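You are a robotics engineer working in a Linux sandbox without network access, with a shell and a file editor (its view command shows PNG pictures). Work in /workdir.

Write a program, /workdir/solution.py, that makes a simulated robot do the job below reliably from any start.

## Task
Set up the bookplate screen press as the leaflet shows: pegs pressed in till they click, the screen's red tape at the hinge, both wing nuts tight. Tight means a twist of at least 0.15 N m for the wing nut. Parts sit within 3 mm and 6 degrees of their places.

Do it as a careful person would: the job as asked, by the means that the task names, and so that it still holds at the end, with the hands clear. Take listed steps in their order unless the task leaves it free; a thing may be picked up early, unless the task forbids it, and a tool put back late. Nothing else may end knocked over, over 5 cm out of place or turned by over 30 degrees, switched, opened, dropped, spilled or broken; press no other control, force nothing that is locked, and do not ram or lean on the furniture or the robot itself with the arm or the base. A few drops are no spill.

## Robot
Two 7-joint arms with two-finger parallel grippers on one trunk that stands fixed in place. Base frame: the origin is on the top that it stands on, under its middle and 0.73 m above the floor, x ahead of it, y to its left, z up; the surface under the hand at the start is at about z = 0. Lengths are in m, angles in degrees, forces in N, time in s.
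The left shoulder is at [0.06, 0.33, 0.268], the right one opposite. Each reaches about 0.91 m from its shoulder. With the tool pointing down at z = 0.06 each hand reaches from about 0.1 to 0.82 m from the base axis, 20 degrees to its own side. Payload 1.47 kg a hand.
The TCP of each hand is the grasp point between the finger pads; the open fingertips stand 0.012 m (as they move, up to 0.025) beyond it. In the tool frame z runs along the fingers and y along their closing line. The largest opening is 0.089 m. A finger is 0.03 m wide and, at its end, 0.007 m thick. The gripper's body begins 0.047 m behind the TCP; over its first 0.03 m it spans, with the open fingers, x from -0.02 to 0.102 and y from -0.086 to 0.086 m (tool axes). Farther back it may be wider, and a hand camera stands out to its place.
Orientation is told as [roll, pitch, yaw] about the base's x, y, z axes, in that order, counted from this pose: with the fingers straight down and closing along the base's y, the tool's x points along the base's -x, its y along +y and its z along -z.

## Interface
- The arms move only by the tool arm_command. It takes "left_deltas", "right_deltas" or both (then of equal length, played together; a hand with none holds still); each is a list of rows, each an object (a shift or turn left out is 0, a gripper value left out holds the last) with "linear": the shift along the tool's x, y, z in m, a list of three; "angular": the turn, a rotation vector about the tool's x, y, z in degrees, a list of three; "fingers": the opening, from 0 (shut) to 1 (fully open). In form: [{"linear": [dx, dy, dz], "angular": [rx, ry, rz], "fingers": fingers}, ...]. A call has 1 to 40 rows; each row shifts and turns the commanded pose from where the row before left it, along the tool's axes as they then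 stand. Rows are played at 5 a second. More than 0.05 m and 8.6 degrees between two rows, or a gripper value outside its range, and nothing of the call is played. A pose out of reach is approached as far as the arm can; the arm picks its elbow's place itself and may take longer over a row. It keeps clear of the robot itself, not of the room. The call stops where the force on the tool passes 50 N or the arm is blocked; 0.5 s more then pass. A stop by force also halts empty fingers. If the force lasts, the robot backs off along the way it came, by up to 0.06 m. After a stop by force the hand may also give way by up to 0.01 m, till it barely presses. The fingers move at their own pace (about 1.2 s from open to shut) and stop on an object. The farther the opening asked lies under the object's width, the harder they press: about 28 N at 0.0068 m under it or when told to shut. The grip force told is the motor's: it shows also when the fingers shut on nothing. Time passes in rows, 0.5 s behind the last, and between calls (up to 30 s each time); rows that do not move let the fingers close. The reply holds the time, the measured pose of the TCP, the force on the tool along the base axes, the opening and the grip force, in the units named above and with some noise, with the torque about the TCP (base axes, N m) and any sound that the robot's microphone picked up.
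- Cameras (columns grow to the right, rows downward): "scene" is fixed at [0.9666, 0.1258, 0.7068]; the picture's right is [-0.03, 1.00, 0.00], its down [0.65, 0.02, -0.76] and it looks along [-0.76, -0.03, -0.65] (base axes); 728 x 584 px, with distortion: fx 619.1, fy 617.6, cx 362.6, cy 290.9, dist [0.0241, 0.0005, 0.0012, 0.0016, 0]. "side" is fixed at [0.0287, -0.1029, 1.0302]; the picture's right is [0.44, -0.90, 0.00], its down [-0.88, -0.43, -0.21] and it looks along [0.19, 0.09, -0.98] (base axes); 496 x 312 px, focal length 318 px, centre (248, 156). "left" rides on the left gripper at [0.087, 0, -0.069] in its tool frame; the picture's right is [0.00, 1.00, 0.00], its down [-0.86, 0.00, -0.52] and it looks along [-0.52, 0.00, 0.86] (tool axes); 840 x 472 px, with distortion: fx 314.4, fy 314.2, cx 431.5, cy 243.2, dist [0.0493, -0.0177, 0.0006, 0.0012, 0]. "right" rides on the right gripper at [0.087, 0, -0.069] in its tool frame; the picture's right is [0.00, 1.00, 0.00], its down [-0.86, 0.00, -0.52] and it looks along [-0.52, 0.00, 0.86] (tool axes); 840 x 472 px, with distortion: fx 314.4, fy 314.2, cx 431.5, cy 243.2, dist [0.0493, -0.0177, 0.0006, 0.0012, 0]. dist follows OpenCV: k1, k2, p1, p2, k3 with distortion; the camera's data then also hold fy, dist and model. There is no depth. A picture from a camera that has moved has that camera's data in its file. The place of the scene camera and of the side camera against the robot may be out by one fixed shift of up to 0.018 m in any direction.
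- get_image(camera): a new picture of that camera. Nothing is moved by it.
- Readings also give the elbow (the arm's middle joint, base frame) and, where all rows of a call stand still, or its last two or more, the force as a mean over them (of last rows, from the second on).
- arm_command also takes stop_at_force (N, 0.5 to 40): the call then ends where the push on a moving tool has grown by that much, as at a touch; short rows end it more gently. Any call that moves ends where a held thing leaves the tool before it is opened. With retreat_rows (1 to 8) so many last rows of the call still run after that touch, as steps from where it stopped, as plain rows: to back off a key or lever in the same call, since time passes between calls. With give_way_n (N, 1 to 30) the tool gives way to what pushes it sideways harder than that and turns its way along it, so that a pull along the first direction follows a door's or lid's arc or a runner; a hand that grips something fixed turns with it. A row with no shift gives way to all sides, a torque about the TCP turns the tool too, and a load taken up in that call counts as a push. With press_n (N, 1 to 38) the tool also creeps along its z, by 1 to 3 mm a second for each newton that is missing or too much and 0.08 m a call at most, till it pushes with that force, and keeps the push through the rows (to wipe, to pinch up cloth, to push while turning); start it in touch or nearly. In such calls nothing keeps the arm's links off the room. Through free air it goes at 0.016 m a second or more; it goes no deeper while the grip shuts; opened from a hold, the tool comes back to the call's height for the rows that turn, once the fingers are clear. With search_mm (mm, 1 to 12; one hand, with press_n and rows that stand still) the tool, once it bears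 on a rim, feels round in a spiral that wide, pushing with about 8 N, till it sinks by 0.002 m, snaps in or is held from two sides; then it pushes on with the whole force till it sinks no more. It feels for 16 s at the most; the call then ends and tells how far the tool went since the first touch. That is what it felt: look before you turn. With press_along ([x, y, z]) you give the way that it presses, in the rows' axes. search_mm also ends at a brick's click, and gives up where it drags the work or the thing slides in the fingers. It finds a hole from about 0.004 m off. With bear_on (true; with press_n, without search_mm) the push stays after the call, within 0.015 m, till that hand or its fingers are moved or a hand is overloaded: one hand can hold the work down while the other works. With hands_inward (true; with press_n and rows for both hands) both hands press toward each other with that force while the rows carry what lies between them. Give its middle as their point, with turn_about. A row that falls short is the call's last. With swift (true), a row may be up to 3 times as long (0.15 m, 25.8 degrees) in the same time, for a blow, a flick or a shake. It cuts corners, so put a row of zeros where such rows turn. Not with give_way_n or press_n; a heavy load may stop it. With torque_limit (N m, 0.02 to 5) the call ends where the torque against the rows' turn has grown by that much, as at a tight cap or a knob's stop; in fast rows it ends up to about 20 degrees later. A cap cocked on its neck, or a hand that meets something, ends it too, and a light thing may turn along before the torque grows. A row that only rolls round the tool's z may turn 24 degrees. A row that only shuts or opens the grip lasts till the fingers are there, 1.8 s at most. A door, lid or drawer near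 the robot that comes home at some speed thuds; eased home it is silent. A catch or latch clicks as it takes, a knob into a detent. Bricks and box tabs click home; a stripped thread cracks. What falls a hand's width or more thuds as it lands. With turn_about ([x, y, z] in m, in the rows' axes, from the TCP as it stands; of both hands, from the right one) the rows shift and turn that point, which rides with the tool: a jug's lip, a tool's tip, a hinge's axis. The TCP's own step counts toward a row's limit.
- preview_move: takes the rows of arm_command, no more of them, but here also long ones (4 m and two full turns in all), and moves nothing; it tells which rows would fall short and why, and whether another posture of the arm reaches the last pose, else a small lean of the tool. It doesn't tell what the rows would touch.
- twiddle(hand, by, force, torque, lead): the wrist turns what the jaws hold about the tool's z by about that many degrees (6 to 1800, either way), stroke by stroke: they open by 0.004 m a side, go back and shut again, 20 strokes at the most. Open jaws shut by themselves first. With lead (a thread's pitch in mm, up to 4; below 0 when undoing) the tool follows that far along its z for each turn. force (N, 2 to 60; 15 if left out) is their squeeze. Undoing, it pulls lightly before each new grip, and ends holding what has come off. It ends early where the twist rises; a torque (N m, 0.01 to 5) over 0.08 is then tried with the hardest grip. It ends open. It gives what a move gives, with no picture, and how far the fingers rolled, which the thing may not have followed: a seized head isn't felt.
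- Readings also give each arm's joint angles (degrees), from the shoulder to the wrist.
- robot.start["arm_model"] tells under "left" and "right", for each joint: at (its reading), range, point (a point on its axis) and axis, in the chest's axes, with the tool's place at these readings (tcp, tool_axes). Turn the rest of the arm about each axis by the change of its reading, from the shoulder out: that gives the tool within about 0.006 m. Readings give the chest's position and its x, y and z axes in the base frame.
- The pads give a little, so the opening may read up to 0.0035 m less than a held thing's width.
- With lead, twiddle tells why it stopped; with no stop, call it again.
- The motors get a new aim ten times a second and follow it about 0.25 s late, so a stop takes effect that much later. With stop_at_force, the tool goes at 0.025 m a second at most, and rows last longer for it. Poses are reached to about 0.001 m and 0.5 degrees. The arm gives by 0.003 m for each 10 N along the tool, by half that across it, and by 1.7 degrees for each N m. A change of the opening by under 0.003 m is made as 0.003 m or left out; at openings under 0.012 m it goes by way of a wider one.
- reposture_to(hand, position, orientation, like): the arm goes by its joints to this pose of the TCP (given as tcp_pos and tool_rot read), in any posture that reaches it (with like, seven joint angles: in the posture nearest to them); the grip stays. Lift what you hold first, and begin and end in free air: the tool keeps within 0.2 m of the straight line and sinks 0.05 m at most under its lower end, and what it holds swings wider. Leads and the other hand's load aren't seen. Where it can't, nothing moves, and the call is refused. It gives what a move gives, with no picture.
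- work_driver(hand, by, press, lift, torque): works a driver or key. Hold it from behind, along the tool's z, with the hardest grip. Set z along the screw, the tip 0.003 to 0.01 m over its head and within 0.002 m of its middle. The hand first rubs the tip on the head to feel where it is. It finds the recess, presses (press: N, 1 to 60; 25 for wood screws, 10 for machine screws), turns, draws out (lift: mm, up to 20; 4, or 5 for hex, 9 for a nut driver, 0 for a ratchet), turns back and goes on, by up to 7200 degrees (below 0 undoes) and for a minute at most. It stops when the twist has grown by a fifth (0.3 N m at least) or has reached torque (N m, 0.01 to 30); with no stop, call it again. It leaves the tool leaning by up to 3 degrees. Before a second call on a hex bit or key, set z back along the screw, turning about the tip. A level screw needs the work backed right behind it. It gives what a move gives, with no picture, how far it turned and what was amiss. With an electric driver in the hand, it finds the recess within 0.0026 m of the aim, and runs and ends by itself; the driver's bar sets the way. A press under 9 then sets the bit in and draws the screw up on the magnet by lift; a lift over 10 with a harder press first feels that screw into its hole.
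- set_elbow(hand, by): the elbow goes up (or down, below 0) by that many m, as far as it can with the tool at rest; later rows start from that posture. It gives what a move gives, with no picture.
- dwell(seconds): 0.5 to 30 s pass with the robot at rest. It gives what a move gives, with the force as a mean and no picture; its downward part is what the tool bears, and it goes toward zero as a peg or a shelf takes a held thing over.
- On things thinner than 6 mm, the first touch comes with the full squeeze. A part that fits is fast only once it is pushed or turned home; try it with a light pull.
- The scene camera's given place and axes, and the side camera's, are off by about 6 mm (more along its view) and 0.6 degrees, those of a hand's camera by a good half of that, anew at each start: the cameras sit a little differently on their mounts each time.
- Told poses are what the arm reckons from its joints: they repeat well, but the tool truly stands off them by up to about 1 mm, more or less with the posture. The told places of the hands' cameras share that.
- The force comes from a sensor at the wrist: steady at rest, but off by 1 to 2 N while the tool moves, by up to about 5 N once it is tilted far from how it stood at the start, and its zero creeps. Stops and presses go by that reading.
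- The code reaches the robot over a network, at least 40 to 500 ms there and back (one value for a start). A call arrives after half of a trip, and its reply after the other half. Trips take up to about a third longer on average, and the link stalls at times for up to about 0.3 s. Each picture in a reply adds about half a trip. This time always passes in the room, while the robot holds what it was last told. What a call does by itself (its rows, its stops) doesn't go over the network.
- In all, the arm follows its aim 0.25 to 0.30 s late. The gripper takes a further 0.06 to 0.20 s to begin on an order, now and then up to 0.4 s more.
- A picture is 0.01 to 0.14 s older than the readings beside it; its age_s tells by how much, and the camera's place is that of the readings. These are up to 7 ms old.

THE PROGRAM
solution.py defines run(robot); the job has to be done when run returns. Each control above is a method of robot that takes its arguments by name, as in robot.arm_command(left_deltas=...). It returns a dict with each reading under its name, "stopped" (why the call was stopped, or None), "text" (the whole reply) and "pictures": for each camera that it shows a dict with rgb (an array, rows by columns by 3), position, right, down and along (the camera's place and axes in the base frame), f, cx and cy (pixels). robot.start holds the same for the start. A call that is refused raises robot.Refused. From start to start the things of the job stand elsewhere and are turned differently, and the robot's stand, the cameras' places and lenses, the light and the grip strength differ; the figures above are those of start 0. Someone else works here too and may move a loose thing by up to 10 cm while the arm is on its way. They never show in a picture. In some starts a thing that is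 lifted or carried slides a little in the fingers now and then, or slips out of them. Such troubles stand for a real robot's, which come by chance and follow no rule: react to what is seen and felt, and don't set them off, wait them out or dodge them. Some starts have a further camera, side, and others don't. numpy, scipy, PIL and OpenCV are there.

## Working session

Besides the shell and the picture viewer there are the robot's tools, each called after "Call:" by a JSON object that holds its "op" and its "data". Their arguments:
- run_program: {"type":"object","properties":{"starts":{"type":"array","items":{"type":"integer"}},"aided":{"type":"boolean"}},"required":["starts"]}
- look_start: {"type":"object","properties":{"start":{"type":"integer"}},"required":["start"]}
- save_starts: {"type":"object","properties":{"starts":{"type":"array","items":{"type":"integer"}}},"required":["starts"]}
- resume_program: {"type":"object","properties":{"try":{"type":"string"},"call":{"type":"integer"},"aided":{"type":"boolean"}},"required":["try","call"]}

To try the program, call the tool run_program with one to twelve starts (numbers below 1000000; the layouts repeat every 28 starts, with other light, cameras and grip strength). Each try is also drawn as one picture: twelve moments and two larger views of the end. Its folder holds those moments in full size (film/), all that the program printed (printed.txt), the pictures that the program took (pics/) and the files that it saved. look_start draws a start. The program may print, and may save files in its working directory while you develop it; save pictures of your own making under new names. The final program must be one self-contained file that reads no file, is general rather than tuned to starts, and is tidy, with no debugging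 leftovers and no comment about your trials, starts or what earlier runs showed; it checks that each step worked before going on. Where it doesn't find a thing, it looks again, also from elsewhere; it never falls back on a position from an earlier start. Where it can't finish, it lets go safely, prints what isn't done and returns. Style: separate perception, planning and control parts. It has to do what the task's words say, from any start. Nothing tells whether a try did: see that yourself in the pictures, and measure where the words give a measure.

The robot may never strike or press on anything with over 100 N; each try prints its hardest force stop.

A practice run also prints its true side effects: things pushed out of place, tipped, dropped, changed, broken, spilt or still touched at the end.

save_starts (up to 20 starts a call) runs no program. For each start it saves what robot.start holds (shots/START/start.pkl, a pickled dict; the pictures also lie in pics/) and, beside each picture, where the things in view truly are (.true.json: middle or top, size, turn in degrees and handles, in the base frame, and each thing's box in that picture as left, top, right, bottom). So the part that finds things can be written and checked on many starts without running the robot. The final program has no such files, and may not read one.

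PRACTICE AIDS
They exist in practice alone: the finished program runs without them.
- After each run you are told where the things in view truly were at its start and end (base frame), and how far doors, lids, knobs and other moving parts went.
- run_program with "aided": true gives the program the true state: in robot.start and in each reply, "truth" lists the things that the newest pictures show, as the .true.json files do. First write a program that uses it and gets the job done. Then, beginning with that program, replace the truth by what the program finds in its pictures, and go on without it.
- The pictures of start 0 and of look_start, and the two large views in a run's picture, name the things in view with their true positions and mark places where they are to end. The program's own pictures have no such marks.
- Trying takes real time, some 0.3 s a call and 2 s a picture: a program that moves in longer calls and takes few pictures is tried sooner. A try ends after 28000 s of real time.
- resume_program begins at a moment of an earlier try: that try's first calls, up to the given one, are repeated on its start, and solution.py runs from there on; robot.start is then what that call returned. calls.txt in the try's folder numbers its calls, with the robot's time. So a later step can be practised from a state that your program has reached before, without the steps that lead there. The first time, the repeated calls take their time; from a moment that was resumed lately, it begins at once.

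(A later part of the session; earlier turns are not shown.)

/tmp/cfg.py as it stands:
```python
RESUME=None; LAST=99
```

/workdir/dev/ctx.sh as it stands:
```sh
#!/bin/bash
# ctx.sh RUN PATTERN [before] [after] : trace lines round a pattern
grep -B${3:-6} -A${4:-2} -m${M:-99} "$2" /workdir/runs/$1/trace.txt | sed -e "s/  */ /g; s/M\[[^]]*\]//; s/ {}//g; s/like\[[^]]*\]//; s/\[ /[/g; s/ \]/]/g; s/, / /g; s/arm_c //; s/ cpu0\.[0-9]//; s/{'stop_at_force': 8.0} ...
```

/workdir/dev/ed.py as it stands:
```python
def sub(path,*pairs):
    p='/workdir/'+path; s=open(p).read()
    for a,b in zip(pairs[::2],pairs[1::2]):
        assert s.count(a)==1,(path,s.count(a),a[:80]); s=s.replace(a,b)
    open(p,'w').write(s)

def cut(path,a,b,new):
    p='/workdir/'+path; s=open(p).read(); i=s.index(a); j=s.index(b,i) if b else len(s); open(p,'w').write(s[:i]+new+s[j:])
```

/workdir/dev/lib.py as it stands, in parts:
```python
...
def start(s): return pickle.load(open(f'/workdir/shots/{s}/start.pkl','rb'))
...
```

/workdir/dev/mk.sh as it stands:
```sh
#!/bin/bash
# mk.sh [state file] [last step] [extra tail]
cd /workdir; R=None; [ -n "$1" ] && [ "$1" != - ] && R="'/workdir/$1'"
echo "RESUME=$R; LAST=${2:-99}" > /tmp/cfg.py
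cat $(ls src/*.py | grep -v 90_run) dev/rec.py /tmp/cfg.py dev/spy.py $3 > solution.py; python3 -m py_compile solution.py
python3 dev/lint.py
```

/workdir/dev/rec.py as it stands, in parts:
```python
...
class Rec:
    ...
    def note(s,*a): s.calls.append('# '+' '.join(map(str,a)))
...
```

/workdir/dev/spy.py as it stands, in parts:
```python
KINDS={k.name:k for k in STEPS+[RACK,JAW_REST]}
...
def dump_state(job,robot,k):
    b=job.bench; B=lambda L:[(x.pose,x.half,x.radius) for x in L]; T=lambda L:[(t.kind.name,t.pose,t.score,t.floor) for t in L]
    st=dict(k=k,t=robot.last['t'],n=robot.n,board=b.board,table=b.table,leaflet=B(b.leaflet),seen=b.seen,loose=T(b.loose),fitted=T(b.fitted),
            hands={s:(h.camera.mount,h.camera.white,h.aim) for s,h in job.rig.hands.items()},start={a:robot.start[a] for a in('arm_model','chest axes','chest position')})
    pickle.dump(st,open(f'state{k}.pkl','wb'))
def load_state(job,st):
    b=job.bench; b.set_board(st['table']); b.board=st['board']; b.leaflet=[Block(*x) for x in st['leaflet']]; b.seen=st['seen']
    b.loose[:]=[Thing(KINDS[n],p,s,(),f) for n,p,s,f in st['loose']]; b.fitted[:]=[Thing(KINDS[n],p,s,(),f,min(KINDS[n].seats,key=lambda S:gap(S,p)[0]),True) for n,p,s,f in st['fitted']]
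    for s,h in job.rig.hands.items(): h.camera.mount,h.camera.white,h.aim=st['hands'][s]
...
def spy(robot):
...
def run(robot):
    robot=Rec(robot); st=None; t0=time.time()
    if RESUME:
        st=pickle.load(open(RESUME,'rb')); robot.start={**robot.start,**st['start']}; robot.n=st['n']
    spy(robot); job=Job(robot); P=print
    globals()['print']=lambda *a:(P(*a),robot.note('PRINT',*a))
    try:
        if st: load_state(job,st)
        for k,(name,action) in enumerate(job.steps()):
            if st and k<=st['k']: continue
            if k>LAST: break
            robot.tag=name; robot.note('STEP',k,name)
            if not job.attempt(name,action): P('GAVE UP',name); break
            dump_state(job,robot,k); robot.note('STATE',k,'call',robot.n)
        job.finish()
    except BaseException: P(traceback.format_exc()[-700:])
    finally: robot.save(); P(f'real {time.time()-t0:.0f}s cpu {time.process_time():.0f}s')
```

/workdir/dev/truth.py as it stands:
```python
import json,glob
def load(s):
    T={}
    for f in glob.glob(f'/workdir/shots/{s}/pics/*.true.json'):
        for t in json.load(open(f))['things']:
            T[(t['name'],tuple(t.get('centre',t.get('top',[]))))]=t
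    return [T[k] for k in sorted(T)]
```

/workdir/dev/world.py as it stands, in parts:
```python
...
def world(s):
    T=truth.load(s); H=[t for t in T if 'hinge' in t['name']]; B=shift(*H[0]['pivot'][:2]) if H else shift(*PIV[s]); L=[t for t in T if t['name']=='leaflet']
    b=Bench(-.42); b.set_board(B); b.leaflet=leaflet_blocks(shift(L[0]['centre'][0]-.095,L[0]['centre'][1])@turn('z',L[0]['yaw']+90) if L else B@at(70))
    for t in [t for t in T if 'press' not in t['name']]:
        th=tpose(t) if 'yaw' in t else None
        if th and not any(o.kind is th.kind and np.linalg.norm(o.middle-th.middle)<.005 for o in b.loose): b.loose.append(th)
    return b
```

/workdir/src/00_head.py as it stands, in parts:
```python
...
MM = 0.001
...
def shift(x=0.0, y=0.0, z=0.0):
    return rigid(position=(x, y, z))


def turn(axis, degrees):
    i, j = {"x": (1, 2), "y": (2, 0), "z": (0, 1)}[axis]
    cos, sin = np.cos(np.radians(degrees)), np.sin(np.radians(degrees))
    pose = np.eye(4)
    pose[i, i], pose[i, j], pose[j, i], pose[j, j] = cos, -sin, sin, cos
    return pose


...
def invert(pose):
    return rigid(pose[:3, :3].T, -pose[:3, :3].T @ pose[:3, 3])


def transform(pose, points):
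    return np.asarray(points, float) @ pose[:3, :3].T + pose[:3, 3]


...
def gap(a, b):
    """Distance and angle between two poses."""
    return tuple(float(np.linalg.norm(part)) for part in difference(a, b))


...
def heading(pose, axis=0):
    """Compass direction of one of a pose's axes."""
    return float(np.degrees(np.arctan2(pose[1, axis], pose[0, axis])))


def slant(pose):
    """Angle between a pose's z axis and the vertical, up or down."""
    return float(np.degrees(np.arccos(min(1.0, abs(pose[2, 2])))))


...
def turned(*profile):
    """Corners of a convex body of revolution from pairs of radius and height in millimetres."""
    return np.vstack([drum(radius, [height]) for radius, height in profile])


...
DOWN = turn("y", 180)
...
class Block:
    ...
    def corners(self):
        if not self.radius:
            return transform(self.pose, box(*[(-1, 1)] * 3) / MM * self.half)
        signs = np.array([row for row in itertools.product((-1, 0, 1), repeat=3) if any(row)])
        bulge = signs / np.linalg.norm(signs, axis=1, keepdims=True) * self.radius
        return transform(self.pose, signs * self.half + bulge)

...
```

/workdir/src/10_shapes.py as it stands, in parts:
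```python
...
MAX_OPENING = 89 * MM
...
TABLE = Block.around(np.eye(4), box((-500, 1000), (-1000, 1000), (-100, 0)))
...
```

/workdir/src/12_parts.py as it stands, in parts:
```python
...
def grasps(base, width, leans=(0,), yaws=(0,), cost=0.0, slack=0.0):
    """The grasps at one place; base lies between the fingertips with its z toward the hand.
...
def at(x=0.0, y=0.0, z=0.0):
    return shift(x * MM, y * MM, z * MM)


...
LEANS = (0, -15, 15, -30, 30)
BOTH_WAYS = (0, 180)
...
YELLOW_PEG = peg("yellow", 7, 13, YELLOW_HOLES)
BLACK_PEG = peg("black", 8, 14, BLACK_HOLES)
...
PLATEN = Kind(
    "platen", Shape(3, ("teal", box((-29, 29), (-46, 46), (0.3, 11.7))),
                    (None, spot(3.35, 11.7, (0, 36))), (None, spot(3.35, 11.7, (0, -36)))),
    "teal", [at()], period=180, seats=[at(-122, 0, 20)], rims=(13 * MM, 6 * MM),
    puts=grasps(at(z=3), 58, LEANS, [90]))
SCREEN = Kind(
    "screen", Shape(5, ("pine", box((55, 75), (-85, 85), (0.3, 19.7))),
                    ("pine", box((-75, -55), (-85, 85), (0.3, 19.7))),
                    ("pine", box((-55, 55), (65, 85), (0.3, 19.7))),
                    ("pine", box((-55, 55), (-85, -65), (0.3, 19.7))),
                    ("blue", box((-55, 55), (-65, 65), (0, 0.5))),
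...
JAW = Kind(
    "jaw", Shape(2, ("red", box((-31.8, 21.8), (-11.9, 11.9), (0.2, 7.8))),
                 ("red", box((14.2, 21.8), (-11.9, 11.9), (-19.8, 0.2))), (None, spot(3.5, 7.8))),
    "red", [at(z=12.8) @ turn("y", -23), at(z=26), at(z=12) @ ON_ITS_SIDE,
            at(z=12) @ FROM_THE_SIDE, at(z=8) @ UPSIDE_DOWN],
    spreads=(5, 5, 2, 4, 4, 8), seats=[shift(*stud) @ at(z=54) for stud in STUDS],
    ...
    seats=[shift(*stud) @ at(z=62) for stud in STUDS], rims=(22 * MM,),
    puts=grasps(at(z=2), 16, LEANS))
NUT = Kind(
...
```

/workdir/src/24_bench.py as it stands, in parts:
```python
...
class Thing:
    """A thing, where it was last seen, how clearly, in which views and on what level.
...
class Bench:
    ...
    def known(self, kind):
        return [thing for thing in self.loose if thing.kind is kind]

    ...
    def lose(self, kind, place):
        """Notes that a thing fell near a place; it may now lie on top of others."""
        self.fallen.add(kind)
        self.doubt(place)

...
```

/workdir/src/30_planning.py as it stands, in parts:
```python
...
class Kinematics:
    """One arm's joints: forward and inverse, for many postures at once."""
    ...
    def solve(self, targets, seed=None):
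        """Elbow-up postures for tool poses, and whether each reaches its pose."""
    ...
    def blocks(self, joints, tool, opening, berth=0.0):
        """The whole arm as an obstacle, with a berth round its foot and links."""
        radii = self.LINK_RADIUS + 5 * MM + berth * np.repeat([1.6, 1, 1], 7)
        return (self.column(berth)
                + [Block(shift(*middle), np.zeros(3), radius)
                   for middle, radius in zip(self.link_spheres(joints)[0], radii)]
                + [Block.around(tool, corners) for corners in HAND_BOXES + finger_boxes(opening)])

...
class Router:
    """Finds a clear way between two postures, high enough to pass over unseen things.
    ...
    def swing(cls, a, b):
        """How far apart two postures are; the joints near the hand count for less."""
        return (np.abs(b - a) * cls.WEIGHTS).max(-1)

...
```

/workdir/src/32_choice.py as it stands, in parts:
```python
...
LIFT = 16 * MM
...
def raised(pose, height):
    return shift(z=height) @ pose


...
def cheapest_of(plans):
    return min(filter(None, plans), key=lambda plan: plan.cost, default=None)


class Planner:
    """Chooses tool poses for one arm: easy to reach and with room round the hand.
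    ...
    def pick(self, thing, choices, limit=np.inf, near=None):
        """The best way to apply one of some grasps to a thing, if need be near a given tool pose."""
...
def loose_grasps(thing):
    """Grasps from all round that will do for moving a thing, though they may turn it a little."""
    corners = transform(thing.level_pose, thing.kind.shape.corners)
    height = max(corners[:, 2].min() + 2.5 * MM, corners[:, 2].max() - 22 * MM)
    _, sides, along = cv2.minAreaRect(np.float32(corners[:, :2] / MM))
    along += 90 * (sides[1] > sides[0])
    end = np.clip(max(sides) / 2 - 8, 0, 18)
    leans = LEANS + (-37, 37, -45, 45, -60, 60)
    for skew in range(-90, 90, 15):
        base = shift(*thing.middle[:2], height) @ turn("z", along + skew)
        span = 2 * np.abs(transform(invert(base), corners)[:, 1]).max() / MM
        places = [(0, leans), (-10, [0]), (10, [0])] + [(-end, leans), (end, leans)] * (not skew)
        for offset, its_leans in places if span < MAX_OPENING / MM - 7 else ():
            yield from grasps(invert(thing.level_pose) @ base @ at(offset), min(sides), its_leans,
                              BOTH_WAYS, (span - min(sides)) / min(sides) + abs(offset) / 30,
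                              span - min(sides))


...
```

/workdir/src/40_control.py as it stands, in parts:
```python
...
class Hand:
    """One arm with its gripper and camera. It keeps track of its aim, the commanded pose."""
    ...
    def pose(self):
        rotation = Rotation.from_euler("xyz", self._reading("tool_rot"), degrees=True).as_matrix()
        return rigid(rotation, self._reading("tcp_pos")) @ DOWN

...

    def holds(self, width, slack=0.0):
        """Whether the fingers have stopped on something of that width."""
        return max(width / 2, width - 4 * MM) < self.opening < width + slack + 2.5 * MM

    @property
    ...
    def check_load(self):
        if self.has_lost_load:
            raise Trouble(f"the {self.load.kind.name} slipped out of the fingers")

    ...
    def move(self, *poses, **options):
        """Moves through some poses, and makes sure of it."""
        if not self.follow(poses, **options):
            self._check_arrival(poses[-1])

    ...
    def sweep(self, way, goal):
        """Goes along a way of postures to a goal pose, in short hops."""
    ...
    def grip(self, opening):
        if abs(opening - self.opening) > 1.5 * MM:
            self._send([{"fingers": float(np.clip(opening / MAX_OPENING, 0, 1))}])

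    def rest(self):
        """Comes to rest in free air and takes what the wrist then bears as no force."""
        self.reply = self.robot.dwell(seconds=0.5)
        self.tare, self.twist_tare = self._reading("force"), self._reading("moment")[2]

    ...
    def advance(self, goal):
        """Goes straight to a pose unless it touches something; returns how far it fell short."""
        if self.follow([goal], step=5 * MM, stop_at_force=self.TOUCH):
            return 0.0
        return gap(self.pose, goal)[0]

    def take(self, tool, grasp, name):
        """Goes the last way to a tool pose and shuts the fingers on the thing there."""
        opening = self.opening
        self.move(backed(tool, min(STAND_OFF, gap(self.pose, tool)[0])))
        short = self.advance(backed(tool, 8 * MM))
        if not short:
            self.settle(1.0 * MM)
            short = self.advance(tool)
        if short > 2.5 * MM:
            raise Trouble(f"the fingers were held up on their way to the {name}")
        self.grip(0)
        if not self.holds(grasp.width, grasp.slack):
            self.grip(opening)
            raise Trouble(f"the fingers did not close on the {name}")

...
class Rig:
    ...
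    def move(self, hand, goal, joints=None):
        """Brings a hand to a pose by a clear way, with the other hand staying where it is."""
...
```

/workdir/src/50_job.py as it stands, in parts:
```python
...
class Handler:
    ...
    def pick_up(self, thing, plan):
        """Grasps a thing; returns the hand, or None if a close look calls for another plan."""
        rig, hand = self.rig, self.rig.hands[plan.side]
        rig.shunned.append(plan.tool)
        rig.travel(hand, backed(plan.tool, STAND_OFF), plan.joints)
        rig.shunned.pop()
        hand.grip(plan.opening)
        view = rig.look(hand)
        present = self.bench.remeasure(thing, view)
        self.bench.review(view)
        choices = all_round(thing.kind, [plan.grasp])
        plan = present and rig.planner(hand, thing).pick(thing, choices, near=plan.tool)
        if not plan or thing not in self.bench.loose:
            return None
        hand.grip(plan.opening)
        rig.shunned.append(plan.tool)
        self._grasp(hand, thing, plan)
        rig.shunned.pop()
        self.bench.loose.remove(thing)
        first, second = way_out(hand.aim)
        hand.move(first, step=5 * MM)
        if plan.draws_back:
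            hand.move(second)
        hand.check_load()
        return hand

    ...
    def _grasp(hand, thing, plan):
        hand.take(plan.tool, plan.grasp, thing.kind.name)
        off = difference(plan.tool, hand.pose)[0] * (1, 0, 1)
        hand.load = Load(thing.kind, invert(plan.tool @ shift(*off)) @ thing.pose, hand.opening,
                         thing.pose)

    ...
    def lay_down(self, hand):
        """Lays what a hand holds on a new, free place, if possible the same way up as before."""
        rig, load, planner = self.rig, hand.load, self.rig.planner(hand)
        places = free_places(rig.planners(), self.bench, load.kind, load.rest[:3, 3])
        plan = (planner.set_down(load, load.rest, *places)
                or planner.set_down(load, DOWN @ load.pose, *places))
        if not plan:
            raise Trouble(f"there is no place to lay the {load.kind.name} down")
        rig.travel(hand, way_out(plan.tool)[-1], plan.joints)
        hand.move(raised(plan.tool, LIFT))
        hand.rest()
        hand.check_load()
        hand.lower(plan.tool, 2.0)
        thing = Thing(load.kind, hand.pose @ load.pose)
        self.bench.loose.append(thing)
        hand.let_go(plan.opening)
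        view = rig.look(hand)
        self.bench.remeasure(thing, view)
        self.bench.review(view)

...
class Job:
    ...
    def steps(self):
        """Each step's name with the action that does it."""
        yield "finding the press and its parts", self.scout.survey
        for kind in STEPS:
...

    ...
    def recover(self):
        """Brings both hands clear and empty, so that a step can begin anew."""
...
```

```bash
cd /workdir && export OMP_NUM_THREADS=1 && cat > /tmp/t_skew.py <<'EOF'
exec(open('/workdir/dev/world.py').read())
for s in map(int,sys.argv[1:]):
    b=world(s); st=start(s); K={h:Kinematics(st,h) for h in('left','right')}; O={'left':'right','right':'left'}
    PK={h:shift(.2,sg*.52,.26)@turn('z',sg*100)@DOWN for h,sg in(('left',1),('right',-1))}
    QP={h:K[h].solve(PK[h])[0][0] for h in K}
    PB={h:K[h].blocks(QP[h],PK[h],.089,Kinematics.BERTH) for h in K}
    pl=lambda th:[Planner(h,K[h],b.blocks(th)+b.walls+[TABLE]+PB[O[h]]) for h in K]
    b.loose=[t for t in b.loose if t.kind not in (YELLOW_PEG,BLACK_PEG,PLATEN,SCREEN)]; b.fitted=[Thing(SCREEN,SCREEN.seats[0])]*(s!=14)
    for th in b.known(JAW):
        r=min(np.linalg.norm((th.middle-K[h].base)[:2]) for h in K)
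        if r>0.14: continue
        G={}
        for g in loose_grasps(th):
            t=th.pose@g.tool; sk=int(round((heading(t,1)-90-heading(th.pose)+90)%180-90)); G.setdefault(sk,[]).append(g)
        out=[]
        for sk in sorted(G):
            p=cheapest_of(P.pick(th,G[sk]) for P in pl(th))
            if p: out.append('%d:%.1f%s%.0f'%(sk,p.cost,p.side[0],slant(p.tool)))
        print(s,(th.middle*1e3).round(),'r%.0f'%(r*1e3),*out,flush=True)
EOF
(python3 /tmp/t_skew.py $(seq 0 13) > /tmp/p1.txt 2>&1 &); python3 /tmp/t_skew.py $(seq 14 27) > /tmp/p2.txt 2>&1; sleep 10; cat /tmp/p1.txt /tmp/p2.txt
for d in runs/030_* runs/033_*; do awk -v d=$d '/^# PICK jaw/{p=$0} /^# PRINT/{if(p&&p!~/open(38|31|28)/)print d,p,"=>",$0; p=""} /^# (LAYDOWN|fit_load)/{if(p&&p!~/open(38|31|28)/)print d,p,"=> ok"; p=""}' $d/trace.txt; done | grep -v 169 | sed 's/  */ /g; s/runs.//; s/# PICK jaw//; s/# PRINT//' | cut -c1-150
```

```text
1 [128. 414.   5.] r108 -90:2.7l37 -75:3.4l37 60:2.9l37 75:2.8l37
2 [168. 339.   5.] r108 0:2.1l30 15:1.8l37 30:2.4l37
7 [147. 268.   5.] r107 0:1.7l37 15:2.8l45
9 [ 90. 211.   5.] r123 -75:4.0l37 -60:4.0l30 -45:3.7l30 -30:3.0l37 -15:1.9l30 0:1.6l30 15:2.4r30 30:2.8l37 90:4.2l45
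10 [130. 422.   5.] r116 -45:3.6l45 -30:2.2l37 -15:1.7l37 0:1.1l37 15:1.8l37 30:3.2l45
10 [150. 250.   5.] r120 0:1.9l45 15:3.6l30 30:3.9l30
11 [ 94. 206.   5.] r129 -90:2.4r37 -75:2.8l37 -60:3.5l45 -45:4.5r60 -15:2.9l45 0:2.1l37 15:2.8l30 30:3.5l30 45:3.7l30 60:3.2l30 75:2.8l37
14 [157. 285.   5.] r107 -90:3.5l30 -75:3.7r60 75:3.7l30
22 [138. 238.   5.] r121 0:1.8l45 15:2.1l37 30:2.3l37 45:2.5l37 60:2.8r30
26 [146. 236.   5.] r127 -90:2.5l37 -75:2.9r30 -30:3.5l30 -15:2.3r37 0:2.3r37 45:3.5l45 60:3.8l30 75:3.6l30
27 [ -2. 418.   5.] r108 -75:3.4l37 75:3.9l45 90:2.8l37
27 [123. 230.   5.] r118 0:2.4l45 15:3.0l37 30:2.8l37 45:3.2l37 60:3.4l37
030_start154  [155.5 285.2 5.2] right cost3.9 slant60 open74 =>  screen: the fingers touched something on their way to the jaw
030_start154  [156.5 285.2 5.3] right cost3.8 slant30 open78 =>  screen: the jaw slipped out of the fingers
030_start154  [166.3 297.7 5.2] right cost3.2 slant30 open78 =>  jaw 2: the fingers did not close on the jaw
030_start156  [177.8 493.8 5.4] left cost0.9 slant30 open39 => ok
030_start159  [191.9 266. 5.9] right cost2.3 slant30 open53 => ok
030_start167  [ -1.9 417.1 6.9] left cost3.6 slant45 open65 =>  jaw 2: the fingers touched something on their way to the jaw
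030_start167  [ -2.1 417.8 5.7] left cost3.6 slant30 open78 =>  jaw 2: the fingers did not close on the jaw
030_start167  [ -2.5 408. 5.4] left cost2.8 slant45 open53 =>  jaw 2: the left hand did not reach its goal
033_start170  [168.4 337.9 5.1] left cost2.4 slant37 open53 => ok
033_start194  [146.5 236.7 5. ] right cost2.8 slant37 open53 => ok
```

```bash
cd /workdir && grep "STATE [678]" runs/033_start169/trace.txt; python3 - <<'EOF'
exec(open('dev/ed.py').read())
sub('src/32_choice.py',"corners[:, 2].min() + 2.5 * MM,","corners[:, 2].min() + 1 * MM,")
EOF
grep -n "height = max" src/32_choice.py; python3 - <<'EOF'
exec(open('/workdir/dev/lib2.py').read())
c=transform(JAW.rests[0],JAW.shape.corners)*1e3; print(np.unique(c[:,[0,2]].round(1),axis=0))
EOF
for r in 170 172 171; do echo == $r; M=4 W=170 dev/ctx.sh 033_start$r "PRINT" 9 0 | grep -v "route\|discover missing:$\|dwell\|PIC " | sed 's/q\[.*\]//' | grep "^#\|w[0-9.]*/[12][0-9]" ; done
```

```text
# STATE 6 call 435
# STATE 7 call 470
# STATE 8 call 516
278:    height = max(corners[:, 2].min() + 1 * MM, corners[:, 2].max() - 22 * MM)
[[-32.3   7.6]
 [-29.4   0.6]
 [ -6.3  18.6]
 [ -6.2  18.7]
 [ -5.8  18.8]
 [ -5.3  19. ]
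 [ -4.7  19.3]
 [ -3.9  19.6]
 [ -3.1  20. ]
 [ -3.   20. ]
 [ -2.2  20.3]
 [ -1.4  20.7]
 [ -0.8  20.9]
 [ -0.3  21.2]
 [  0.1  21.3]
 [  0.2  21.3]
 [ 13.   18.5]
 [ 17.   28.5]
 [ 20.   21.5]
 [ 20.8   0.1]
 [ 27.8   3.1]]
== 170
# remeasure wing nut True [-0.5 0.4 0.2][0.9 1.6 -0.4] sc0.78>0.88 roll17 TRUE d[0.6 1.3 0.3] y-53.0 t90 cpu1.0
750 1137.2 l 1 p[409.7 -102.9 32.2] r[0.7 -0.5 -143.6] F[-3.1 4.4 10.4] w23.2/27.8 
# PRINT wing nut 1: the fingers did not close on the wing nut
# remeasure wing nut True [1. -0.2 -0.2][0.6 -1.7 0.1] sc0.84>1.06 roll-18 TRUE d[-0.6 -0.5 -0.3] y140.0 t90 cpu1.1
925 1445.2 l 1 p[395. -140.9 30.9] r[0.0 0.1 138.7] F[0.2 0.8 3.0] w12.3/27.6 
# PRINT wing nut 2: the fingers did not close on the wing nut
# remeasure wing nut True [-0.8 0. -0.1][-0.5 2.1 0.3] sc0.77>1.04 roll-18 TRUE d[-0.6 -0.8 0.2] y161.0 t90 cpu1.0
982 1541.0 l 1 p[436.2 -101.3 35.1] r[-1.2 0.3 71.8] F[6.4 -2.8 8.1] w17.9/24.9 
# PRINT wing nut 2: the fingers did not close on the wing nut
== 172
# PRINT wing nut 1: the right hand did not reach its goal
# remeasure wing nut True [-0.8 0.1 -0.7][-0.1 0. -0.1] sc0.79>1.08 roll0 TRUE d[-0. -0.1 0.2] y-13.0 t90 cpu1.1
803 1111.4 r 1 p[629.9 -394.5 35.3] r[-0.4 -15.2 78.2] F[0.2 -1.0 1.3] w0.0/21.9  {'stopped': 'e held thing left the tool; the commanded pose is n
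# PRINT wing nut 2: the fingers did not close on the wing nut
# remeasure wing nut True [0.5 -0.1 -0.3][0.2 -1. -0.] sc1.03>1.03 roll-16 TRUE d[0.3 -0. 0.1] y55.0 t90 cpu1.3
818 1136.2 r 1 p[638.2 -383. 32.8] r[-0.1 -30.1 54.2] F[1.1 -0.9 0.5] w12.6/27.7 
# PRINT wing nut 2: the fingers did not close on the wing nut
# remeasure wing nut True [-1. -0.4 4.3][0.5 -1.8 0.1] sc1.03>0.79 roll-16 TRUE d[-0. 0.3 -0.] y52.0 t90 cpu1.3
828 1151.2 r 1 p[641.3 -387. 32.8] r[-0.2 -30.1 67.8] F[0.7 -0.3 0.5] w14.4/27.6 
# PRINT wing nut 2: the fingers did not close on the wing nut
== 171
# remeasure black peg True [-0.5 0. 0.][0. 1.2 -0.] sc1.04>1.13 TRUE d[-0.6 0.8 0.1] y123.0 t90
356 502.1 l 1 p[442.4 -184.6 28.7] r[-0.2 0.1 32.4] F[0.2 -0.3 0.4] w0.0/23.3 
# PRINT black peg 2: the fingers did not close on the black peg
```

```bash
cd /workdir && for d in runs/030_* runs/033_*; do awk -v d=$d '/^# PICK/{p=0} /^# PICK wing/{p=1; pk=$(NF-2)" "$(NF-1)" "$NF} p&&/^# remeasure wing/{rm=""; if(match($0,/roll-?[0-9]+/))rm=substr($0,RSTART,RLENGTH); if(match($0,/TRUE.*t[0-9]+/))rm=rm" "substr($0,RSTART+5,RLENGTH-5)} p&&/ w[0-9.]+\/[12][0-9]\./{match(prev,/p\[[^]]*\]/); split(substr(prev,RSTART+2,RLENGTH-3),a," "); match(prev,/F\[[^]]*\]/); f0=substr(prev,RSTART,RLENGTH); match($0,/p\[[^]]*\]/); split(substr($0,RSTART+2,RLENGTH-3),b," "); match($0,/F\[[^]]*\]/); f1=substr($0,RSTART,RLENGTH); match($0,/ w[0-9.]+/); w=substr($0,RSTART,RLENGTH); if(rm~/t90/&&(rm~/roll-?[0-9][0-9]/||w!~/w3[4-7]/))print substr(d,15),$1,pk,rm,a[3],f0,b[3],f1,w; p=0} {prev=$0}' $d/trace.txt; done | sed 's/  */ /g; s/, / /g'
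```

```text
154 1077 cost0.0 slant0 open50 roll-18 d[ 0.4 -0.1 0. ] y-72.0 t90 25.5 F[-0.1 0.2 -0.3] 34.6 F[-0.2 -1.1 10.9] w13.1
161 743 cost0.3 slant0 open33 roll-0 d[0.6 1. 0. ] y-41.0 t90 27.7 F[-0.1 0.0 0.8] 27.7 F[-0.2 0.1 0.7] w20.1
161 781 cost0.1 slant0 open50 roll-17 d[-0.8 1. -0. ] y-72.0 t90 24.5 F[0.7 0.0 -0.2] 24.7 F[0.8 -0.2 0.4] w35.7
170 750 cost0.0 slant0 open50 roll17 d[0.6 1.3 0.3] y-53.0 t90 25.4 F[0.0 0.1 -0.4] 32.2 F[-3.1 4.4 10.4] w23.2
170 925 cost0.3 slant0 open33 roll-18 d[-0.6 -0.5 -0.3] y140.0 t90 28.6 F[0.5 -0.2 -0.6] 30.9 F[0.2 0.8 3.0] w12.3
170 982 cost0.0 slant0 open50 roll-18 d[-0.6 -0.8 0.2] y161.0 t90 25.6 F[0.4 -0.4 -0.3] 35.1 F[6.4 -2.8 8.1] w17.9
170 996 cost0.0 slant0 open50 roll-18 d[ 0.1 -0.1 -0. ] y66.0 t90 24.4 F[0.6 -0.1 -0.5] 24.5 F[0.2 -0.3 0.0] w35.6
172 803 cost0.8 slant15 open33 roll0 d[-0. -0.1 0.2] y-13.0 t90 31.8 F[0.7 -0.7 0.0] 35.3 F[0.2 -1.0 1.3] w0.0
172 818 cost1.2 slant30 open33 roll-16 d[ 0.3 -0. 0.1] y55.0 t90 32.6 F[0.9 -1.0 -0.3] 32.8 F[1.1 -0.9 0.5] w12.6
172 828 cost1.3 slant30 open40 roll-16 d[-0. 0.3 -0. ] y52.0 t90 32.6 F[0.7 -0.9 -0.2] 32.8 F[0.7 -0.3 0.5] w14.4
172 838 cost1.4 slant15 open33 roll-18 d[-0.7 -0.8 0.1] y55.0 t90 31. F[0.5 -0.8 -0.2] 31.4 F[0.4 -0.7 -0.1] w15.9
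172 875 cost0.3 slant0 open50 roll-17 d[ 0.1 0.5 -0.1] y-91.0 t90 25.5 F[-0.4 0.4 -0.9] 25.5 F[-0.5 0.7 -0.2] w35.5
177 770 cost1.8 slant15 open47 roll0 d[-0.1 -0.2 0.1] y-63.0 t90 32.3 F[0.1 0.9 0.0] 32.1 F[0.2 0.4 0.0] w15.5
177 803 cost0.0 slant0 open50 roll-17 d[ 0.8 -0.7 -0.3] y35.0 t90 24.9 F[0.2 0.2 0.2] 25.2 F[0.7 0.4 0.4] w35.5
180 756 cost0.7 slant0 open33 roll0 d[-0.5 0.3 -0.3] y142.0 t90 27.7 F[-0.3 0.1 1.1] 27.8 F[-0.2 -0.2 1.3] w19.9
180 793 cost0.2 slant0 open50 roll-17 d[ 0.5 -0.3 0. ] y110.0 t90 25.2 F[0.4 -0.1 0.7] 25.4 F[0.3 0.1 0.9] w35.3
191 784 cost0.0 slant0 open50 roll18 d[ 0.5 -0.4 0.8] y-34.0 t90 25.5 F[-0.7 -0.3 0.2] 25.6 F[-0.6 -0.6 0.5] w35.6
194 800 cost0.4 slant0 open33 roll-0 d[ 0.6 -0.4 0.9] y-9.0 t90 29.6 F[0.2 0.3 -0.4] 29.6 F[0.0 0.2 -0.1] w17.9
194 838 cost0.0 slant0 open50 roll-17 d[-0.3 0.1 0.4] y156.0 t90 25.1 F[0.6 0.4 0.9] 25.4 F[0.5 0.5 0.6] w35.5
```

```bash
cd /workdir && M=1 W=170 dev/ctx.sh 033_start171 "PRINT" 0 22 | grep "^#" | grep -v route; M=1 W=200 dev/ctx.sh 033_start171 "PICK jaw .20" 0 22 | sed 's/q\[[^]]*\]//' | grep -v "route\|discover missing:$"; M=1 W=330 dev/ctx.sh 033_start172 "PRINT" 7 0
```

```text
# PRINT black peg 2: the fingers did not close on the black peg
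# PICK black peg [426.4 -195.2 8.1] left cost0.0 slant0 open20
# forget black peg [426.4 -195.2 8.1]
# remeasure black peg False [0. 0. 0.][0. 0. 0.] sc1.13>1.13 TRUE d[36.4 61.8 0.1] y-69.0 t90
# discover missing:black peg
# discover black peg[390. -256. 8.]1.00 missing:
# PICK black peg [390. -256.2 8.] left cost0.0 slant0 open20
# remeasure black peg True [0. 0.3 -0.1][0. 0.9 0.] sc1.00>1.16 TRUE d[0.1 0.8 0.2] y-69.0 t90
# discover missing:
# PICK jaw [201.9 339.9 21.] right cost1.1 slant30 open38
559 785.5 repos r 0 p[222.1 333.6 129.3] r[1.4 -29.8 156.0] F[-1.3 1.0 -0.6] w32.0/0.0 
560 786.5 repos r 0 p[221.7 333.2 97.8] r[1.4 -29.8 156.0] F[-1.3 1.3 -0.1] w32.0/0.1 
561 787.7 r 1 p[221.4 332.8 97.] r[1.5 -29.8 156.0] F[-1.0 0.9 -0.3] w38.0/0.0 
562 788.9 dwell r 0 p[221.4 332.8 97.1] r[1.5 -29.8 156.0] F[-1.0 1.0 -0.3] w38.0/0.1 
563 PIC r #55
# remeasure jaw True [-0.1 0.3 -1.][-1.1 -0.5 -0.3] sc1.23>1.31 TRUE d[-0.2 -0.3 -0.1] y67.0 t0 cpu1.6
564 792.0 r 1 p[221.2 330.5 95.8] r[0.4 -30.1 156.5] F[-0.9 1.1 -0.7] w38.0/0.0 
565 794.4 r 8 saf p[204.4 338.8 64.3] r[0.4 -30.1 156.5] F[-1.1 0.9 -0.4] w38.0/0.1 
566 795.5 r 2 saf p[200.5 340.3 57.3] r[0.4 -30.1 156.5] F[-0.9 1.1 -0.4] w38.0/0.0 
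567 797.1 r 1 p[200.6 340.4 57.6] r[0.3 -30.1 156.0] F[-1.2 1.6 -0.2] w24.0/27.4 
568 798.6 r 4 p[201.3 340.2 73.8] r[0.4 -30.1 156.0] F[-1.0 0.9 -1.3] w24.0/28.4 
569 799.6 r 1 p[213.4 333.8 96.4] r[0.6 -30.1 155.9] F[-1.3 0.9 -1.8] w24.0/28.1 
570 800.7 repos r 0 p[213.9 333. 169.1] r[0.4 -30.1 155.9] F[-1.1 1.2 -0.7] w24.0/27.8 
571 803.4 repos r 0 p[321.9 221.3 152.8] r[4.2 2.1 -108.1] F[-0.7 1.2 -1.1] w24.0/27.6 
572 806.0 repos r 0 p[371. 123.6 169.4] r[-0.1 -29.9 -0.2] F[-0.5 1.4 -0.9] w24.0/28.5 
573 807.1 repos r 0 p[370.5 124.7 126.] r[0.0 -29.9 -0.3] F[-0.9 1.1 -0.7] w24.0/27.8 
574 808.4 dwell r 0 p[370.5 123.9 125.3] r[0.0 -29.9 -0.3] F[-0.7 1.0 -0.4] w24.0/27.7 
575 PIC r #56
# fit_load jaw v1 (False,) [0. -0.2 0.3][-0.1 0.1 0.3] TRUE d[-0.1 -1.3 -0.1] y-89.0 t0
620 826.2 repos r 0 p[93.8 -461.1 128.2] r[13.5 -41.4 162.9] F[-0.1 -1.2 -0.2] w24.4/0.1 q[-30 -34 -2 169 -24 84 -9]
621 827.7 repos r 0 p[161.6 -436.4 139.3] r[18.7 -46.8 -158.4] F[-0.4 -0.9 0.0] w24.4/0.1 q[7 -34 0 169 -29 87 -10]
622 829.3 repos r 0 p[217.3 -370.2 153.] r[25.0 -52.3 -121.3] F[-0.6 -1.1 -0.4] w24.4/0.1 q[44 -32 2 169 -34 90 -10]
623 830.8 repos r 0 p[229.5 -269.5 170.1] r[32.1 -57.4 -85.1] F[-0.5 -0.9 -0.1] w24.4/0.0 q[81 -32 4 170 -40 93 -12]
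624 832.4 repos r 0 p[171.6 -167.6 188.3] r[41.4 -62.0 -51.1] F[-0.5 -1.1 -0.5] w24.4/0.0 q[119 -31 5 170 -45 95 -12]
625 834.0 repos r 0 p[-58.9 -47.1 114.9] r[1.5 -21.6 14.7] F[-0.2 -0.9 0.0] w24.4/0.1 q[127 -16 -2 154 -28 52 -50]
627 835.4 r 8 p[-62. -32.6 127.] r[4.1 -21.4 13.3] F[-0.2 -1.1 0.0] w24.4/0.1 q[126 -17 -2 153 -28 52 -50] {'right hand out of reach approached as far as the arm can': "the arm would meet the robot's body; short by 0.008 m and 1.0 degrees)"}
# PRINT wing nut 1: the right hand did not reach its goal
```

```bash
cd /workdir && python3 - <<'EOF'
exec(open('dev/ed.py').read())
sub('src/32_choice.py',"corners[:, 2].min() + 1 * MM, corners[:, 2].max() - 22 * MM","corners[:, 2].min() + 1.3 * MM, corners[:, 2].max() - 30 * MM",
"""        places = [(0, leans), (-10, [0]), (10, [0])] + [(-end, leans), (end, leans)] * (not skew)
        for offset, its_leans in places if span < MAX_OPENING / MM - 7 else ():
            yield from grasps(invert(thing.level_pose) @ base @ at(offset), min(sides), its_leans,
                              BOTH_WAYS, (span - min(sides)) / min(sides) + abs(offset) / 30,
                              span - min(sides))
""","""        width = min(span, max(sides) if abs(skew) > 60 else min(sides))
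        places = [(0, leans), (-10, [0]), (10, [0])] + [(-end, leans), (end, leans)] * (not skew)
        for offset, its_leans in places if span < MAX_OPENING / MM - 7 else ():
            yield from grasps(invert(thing.level_pose) @ base @ at(offset), width, its_leans,
                              BOTH_WAYS, span / min(sides) - 1 + abs(offset) / 30, span - width + 1)
""")
sub('src/40_control.py','''        """Whether the fingers have stopped on something of that width."""
        return max(width / 2, width - 4 * MM) < self.opening < width + slack + 2.5 * MM
''','''        """Whether the fingers have stopped on the thing of a grasp; with slack, it may have turned."""
        least = grasp.width / 3 if grasp.slack else max(grasp.width / 2, grasp.width - 4 * MM)
        return least < self.opening < grasp.width + grasp.slack + 2.5 * MM
''',"def holds(self, width, slack=0.0):","def holds(self, grasp):","self.holds(grasp.width, grasp.slack)","self.holds(grasp)")
sub('src/50_job.py',"""        self._grasp(hand, thing, plan)
        rig.shunned.pop()""","""        if abs(thing.roll) > 5:     # the lower wing's tip lies right on the table
            plan.tool = raised(plan.tool, -1 * MM)
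        self._grasp(hand, thing, plan)
        rig.shunned.pop()""")
EOF
grep -n "holds(" src/*.py; dev/mk.sh runs/033_start169/state8.pkl 9 | grep -v "in top\|tolist"
```

```text
src/40_control.py:60:    def holds(self, grasp):
src/40_control.py:175:        if not self.holds(grasp):
```

Call:
{"op": "resume_program", "data": {"try": "033_start169", "call": 516, "aided": true}}

```text
start 169: the program ran to its end; ended at 931 s after 74 calls; force stops 0; side effects: none; picture: runs/034_start169/film.png
truly, at the start (base frame, m): teal platen middle [0.153, 0.223, 0.006], turned 94.0 degrees; bookplate screen middle [0.422, 0.391, 0.01], turned 7.0 degrees; red clamp jaw middle [0.128, 0.414, 0.005], turned -113.0 degrees; white spacer middle [0.206, -0.181, 0.005], turned 143.0 degrees; red clamp jaw middle [0.126, 0.026, 0.005], turned 31.0 degrees; white spacer middle [0.231, -0.076, 0.005], turned 1.0 degrees; small squeegee middle [0.448, -0.324, 0.026], turned 97.0 degrees; yellow register peg middle [0.345, -0.085, 0.016], turned -89.0 degrees; yellow register peg middle [0.128, -0.116, 0.007], turned -27.0 degrees; yellow register peg middle [0.346, -0.172, 0.016], turned -89.0 degrees; black rest peg middle [0.182, 0.014, 0.008], turned 13.0 degrees; black rest peg middle [0.077, -0.062, 0.008], turned -28.0 degrees; wing nut middle [0.446, -0.142, 0.007], turned -127.0 degrees; wing nut middle [0.527, -0.17, 0.007], turned 68.0 degrees; hinge bar middle [0.427, 0.08, 0.034], turned to -0.0 degrees (shut 0.0, open 70.0); screen press board middle [0.356, 0.07, 0.02], turned -90.0 degrees
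truly, at the end (base frame, m): teal platen middle [0.335, 0.08, 0.026], turned 90.0 degrees; bookplate screen middle [0.335, 0.079, 0.045], turned -90.0 degrees; red clamp jaw middle [0.42, 0.025, 0.048], turned -90.0 degrees; white spacer middle [0.206, -0.181, 0.005], turned 143.0 degrees; red clamp jaw middle [0.421, 0.135, 0.048], turned -90.0 degrees; white spacer middle [0.231, -0.076, 0.005], turned 1.0 degrees; small squeegee middle [0.448, -0.324, 0.026], turned 97.0 degrees; yellow register peg middle [0.335, 0.134, 0.022], turned -91.0 degrees; black rest peg middle [0.27, 0.148, 0.023], turned 132.0 degrees; wing nut middle [0.446, -0.142, 0.007], turned -127.0 degrees; wing nut middle [0.527, -0.17, 0.007], turned 68.0 degrees; jaw rest middle [0.257, 0.3, 0.013], turned -90.0 degrees
truly, parts that move: hinge bar turns from 0 (shut) to 70 (open) degrees: -0 at the start, -0 to -0 on the way, -0 at the end
real 157s cpu 6s
```

```bash
cd /workdir; M=1 W=200 dev/ctx.sh 034_start169 "PICK jaw" 0 50 | sed 's/q\[[^]]*\]//' | grep -v "route\|discover missing:$\|repos\|dwell\|PIC " | head -36
```

```text
# PICK jaw [128.3 413.7 6.6] left cost3.4 slant37 open79
520 821.7 l 1 p[155.3 433.4 68.] r[-0.2 -36.9 -143.7] F[-0.8 -0.1 -0.4] w78.8/0.0 
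# remeasure jaw True [-0.7 0.6 -1.1][0.7 0.2 -0.4] sc1.15>1.25 TRUE d[0.4 0.4 0.3] y-113.0 t23
523 825.5 l 1 p[155.3 433.3 67.] r[-0.3 -36.4 -143.7] F[-0.9 -0.3 -0.3] w78.8/0.0 
524 828.1 l 8 saf p[137.7 420.3 37.3] r[-0.9 -36.5 -143.3] F[-0.8 -0.6 -0.7] w78.8/0.0 
525 829.4 l 2 saf p[133.6 418.3 31.4] r[-0.9 -36.5 -143.3] F[-0.7 -0.2 -0.5] w78.8/0.0 
526 832.0 l 1 p[134.8 419.4 33.5] r[-0.8 -36.5 -143.9] F[-0.6 3.0 6.3] w31.2/26.9 
527 834.0 l 4 p[135.2 420.1 47.4] r[-1.0 -35.8 -143.5] F[1.5 2.8 1.5] w26.0/21.7 
528 835.1 l 1 p[147.2 427.5 70.5] r[-0.8 -36.2 -143.3] F[-0.6 -0.5 -0.9] w24.9/25.4 
# LAYDOWN
532 843.0 l 1 p[391.8 280.4 50.7] r[-0.7 -36.4 -143.4] F[-0.9 -0.5 -0.9] w24.9/25.3 
534 845.5 l 1 p[392. 280.7 49.2] r[-0.7 -36.7 -143.5] F[-0.7 0.0 2.0] w24.9/25.1 
# lower limit2.0 above14.8 off[0.2 0.1] F[0.3 0.4 3.] click0
535 846.7 l 1 p[391.9 280.7 49.2] r[-0.7 -36.5 -143.4] F[-0.7 -0.7 0.2] w24.9/25.0 
536 848.7 l 1 p[391.9 280.8 49.2] r[-0.7 -36.5 -143.4] F[-0.7 -0.5 -0.6] w44.8/0.0 
537 850.1 l 2 p[391.7 280.7 59.4] r[-0.7 -36.5 -143.4] F[-1.0 -0.7 -0.3] w44.8/0.0 
538 851.2 l 1 p[391.5 280.3 94.2] r[-0.7 -36.4 -143.4] F[-0.3 -0.2 -0.5] w44.8/0.0 
# remeasure jaw True [-18.5 -14.5 -9.1][21.1 -0.3 49.7] sc0.00>1.25 TRUE d[1. 0.2 0.6] y-60.0 t23
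# PICK jaw [367. 266.2 5.6] right cost0.1 slant23 open38
547 871.0 r 1 p[345. 252.8 79.6] r[-0.1 22.8 -150.0] F[-0.3 0.0 0.7] w37.6/0.0 
# remeasure jaw True [-0.9 0.2 -0.1][-0.4 -0.2 -0.4] sc1.25>1.27 TRUE d[0.3 -0. 0.1] y-60.0 t23 cpu1.2
550 875.6 r 1 p[343.5 252.7 79.5] r[0.4 23.0 -150.3] F[-0.4 0.2 0.7] w37.6/0.1 
551 878.1 r 8 saf p[357. 260.2 45.5] r[0.4 23.0 -150.3] F[-0.1 -0.5 0.7] w37.6/0.0 
552 879.3 r 1 p[355.5 260.4 45.1] r[0.3 23.4 -150.3] F[-0.3 0.0 0.5] w37.6/0.0 
553 880.8 r 2 saf p[358.5 261.9 37.2] r[0.3 23.4 -150.4] F[-0.2 0.0 0.6] w37.6/0.1 
```

```bash
cd /workdir && python3 - <<'EOF'
exec(open('dev/ed.py').read())
sub('src/50_job.py',"""        hand.move(raised(plan.tool, LIFT))
        hand.rest()
        hand.check_load()
""","""        hand.rest()
        hand.advance(raised(plan.tool, LIFT))
        hand.check_load()
""")
EOF
for d in runs/026_* runs/030_* runs/033_*; do awk -v d=$d '/^# STEP/{s=$4" "$5} /^[0-9].*held thing left the tool/{match($0,/p\[[^]]*\]/); print substr(d,6),s,$3,substr($0,RSTART,RLENGTH)}' $d/trace.txt; done | grep -v start169 | sed 's/  */ /g'; grep -h "^# fit_load" runs/030_*/trace.txt runs/033_*/trace.txt | grep " v2 " | sed 's/  */ /g' | cut -c1-120
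```

```text
026_start118 spacer 2 arm_c p[422. 37.2 130.5]
026_start118 spacer 2 arm_c p[436. 62.8 129.6]
026_start118 spacer 2 arm_c p[458.9 49.7 130.3]
026_start119 black peg arm_c p[140.2 0.2 102.9]
026_start119 spacer 2 arm_c p[298.7 -64.4 137.8]
026_start124 wing nut arm_c p[ 498.4 -198.6 74.1]
026_start125 platen arm_c p[ 94.1 528.6 46.3]
026_start125 squeegee arm_c p[ 404.5 -158.9 128.8]
026_start125 squeegee arm_c p[ 380. -258.8 130.9]
026_start29 jaw 2 arm_c p[136.1 419. 35.1]
030_start153 squeegee repos p[ 340.4 -132. 183.6]
030_start154 screen arm_c p[171. 271.9 71.2]
033_start172 wing nut arm_c p[ 629.9 -394.5 35.3]
033_start175 platen repos p[336.7 128.5 73.2]
# fit_load platen v2 (False,) [-0.1 -0.8 -5. ][-1.1 -0.1 0.2] TRUE d[0.2 0. 1.3] y-90.0 t2 cpu0.3
# fit_load squeegee v2 (False,) [ 0.3 -2.8 0.3][-0.4 -0.1 -1.9] TRUE d[0.8 1.2 0.6] y64.0 t50 cpu0.3
# fit_load black peg v2 (False,) [0.3 0.1 0.5][-0.4 -0.1 -0. ] TRUE d[-0.5 -0.2 0.3] y-118.0 t1 cpu0.3
# fit_load black peg v2 (False,) [ 0.3 -0.1 0.8][-0. -0.1 0. ] TRUE d[0.3 0.1 0.3] y-110.0 t0 cpu0.3
# fit_load platen v2 (False,) [-0. -1.6 -6.1][-4.2 -0.2 0.2] TRUE d[-0. -0.3 -0. ] y-90.0 t3 cpu0.3
# fit_load yellow peg v2 (False,) [ 1.2 0.2 -0.4][-0.2 -3.9 -0. ] TRUE d[ 0.1 -1.1 0.2] y90.0 t7 cpu0.3
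# fit_load black peg v2 (False,) [-0. -0.9 -2.3][-0.6 0. -0. ] TRUE d[-0. 0.2 -0.4] y49.0 t0 cpu0.3
# fit_load platen v2 (False,) [-0.3 -0.4 -4.1][-1.7 0.1 0.2] TRUE d[-0.1 -0. 0.3] y-90.0 t3 cpu0.3
# fit_load spacer v2 (False,) [-0. 0. -0.][0.2 0.3 0. ] TRUE d[-0.1 -0.2 -0.2] y112.0 t0 cpu0.3
# fit_load platen v2 (False,) [ 0.2 -0.7 -5.7][-2.8 -0. -0.1] TRUE d[ 0.7 -0.2 0.2] y90.0 t3 cpu0.3
# fit_load spacer v2 (False,) [-0. 1.4 1. ][ 5.8 -0. 0. ] TRUE d[0.4 0.2 1. ] y119.0 t0 cpu0.3
# fit_load platen v2 (False,) [ 0.3 -0.5 -4.8][-1.8 -0. -0.1] TRUE d[-0.2 0.3 2.2] y90.0 t4 cpu0.3
# fit_load wing nut v2 (False,) [-0.9 2. 0.7][-0.5 -0.7 -0.6] TRUE d[ 0.3 -0.4 1. ] y48.0 t50 cpu0.4
# fit_load squeegee v2 (False,) [-0.7 -0.4 -6.8][-0.3 0.1 -0.5] TRUE d[-0.2 0.2 0.6] y-90.0 t0 cpu0.3
# fit_load spacer v2 (False,) [ 1.6 4.3 -0.6][ 17.9 -10.2 0.1] TRUE d[ 1.3 3.5 -1.9] y95.0 t0 cpu0.3
```

```bash
cd /workdir && python3 - <<'EOF'
exec(open('dev/ed.py').read())
sub('src/12_parts.py',"puts=grasps(at(z=3), 58, LEANS, [90]))","puts=grasps(at(z=2), 58, LEANS, [90]))","puts=grasps(at(z=2), 16, LEANS))","puts=grasps(at(z=1.4), 16, LEANS))")
EOF
cat > dev/inject.py <<'EOF'
# practice only: opens the fingers during some carries, to exercise the recovery code
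def more_spies(robot,wrap,tr):
    if RESUME: return
    seed=int(robot.start['pictures']['left']['rgb'].sum())%100000; rng=np.random.default_rng(seed)
    names=['yellow peg 2','black peg 1','platen','screen','jaw 1','jaw 2','spacer 1','spacer 2','wing nut 1','wing nut 2','squeegee']
    todo=set(rng.choice(names,3,replace=False)); sweep,hop=Hand.sweep,Hand._hop; S={'n':-1}
    def new_sweep(h,way,goal):
        S['n']=-1
        if h.load and robot.tag in todo:
            n=sum(int(Router.swing(a,b)/Hand.HOP)+1 for a,b in zip(way,way[1:])); S['n']=int(rng.choice([1,n,n,max(1,n-1),int(rng.integers(1,n+1))])); todo.discard(robot.tag)
        return sweep(h,way,goal)
    def new_hop(h,*a):
        hop(h,*a); S['n']-=1
        if S['n']==0 and h.load:
            robot.note('INJECT',h.load.kind.name,h.pose[:3,3]*1e3); h.grip(h.opening+8*MM); h.grip(0)
            dump_state(JOB,robot,f"{KK-1}d"); robot.note('STATE',f"{KK-1}d",'call',robot.n); h.check_load()
    Hand.sweep,Hand._hop=new_sweep,new_hop
EOF
python3 - <<'EOF'
exec(open('dev/ed.py').read())
sub('dev/spy.py',"robot.tag=name; robot.note('STEP',k,name)","robot.tag=name; robot.note('STEP',k,name); globals().update(JOB=job,KK=k)",
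"        if st: load_state(job,st)\n","""        if st: load_state(job,st)
        if st and isinstance(st['k'],str):
            st['k']=int(st['k'][:-1]); kind=KINDS[list(job.steps())[st['k']+1][0].rstrip(' 123')]; h=max(job.rig.hands.values(),key=lambda h:gap(h.pose,h.park)[0])
            job.bench.lose(kind,h.pose[:3,3]); job.recover()
""")
EOF
dev/mk.sh - 99 dev/inject.py | grep -v "in top\|tolist"
```

```text
(no output)
```

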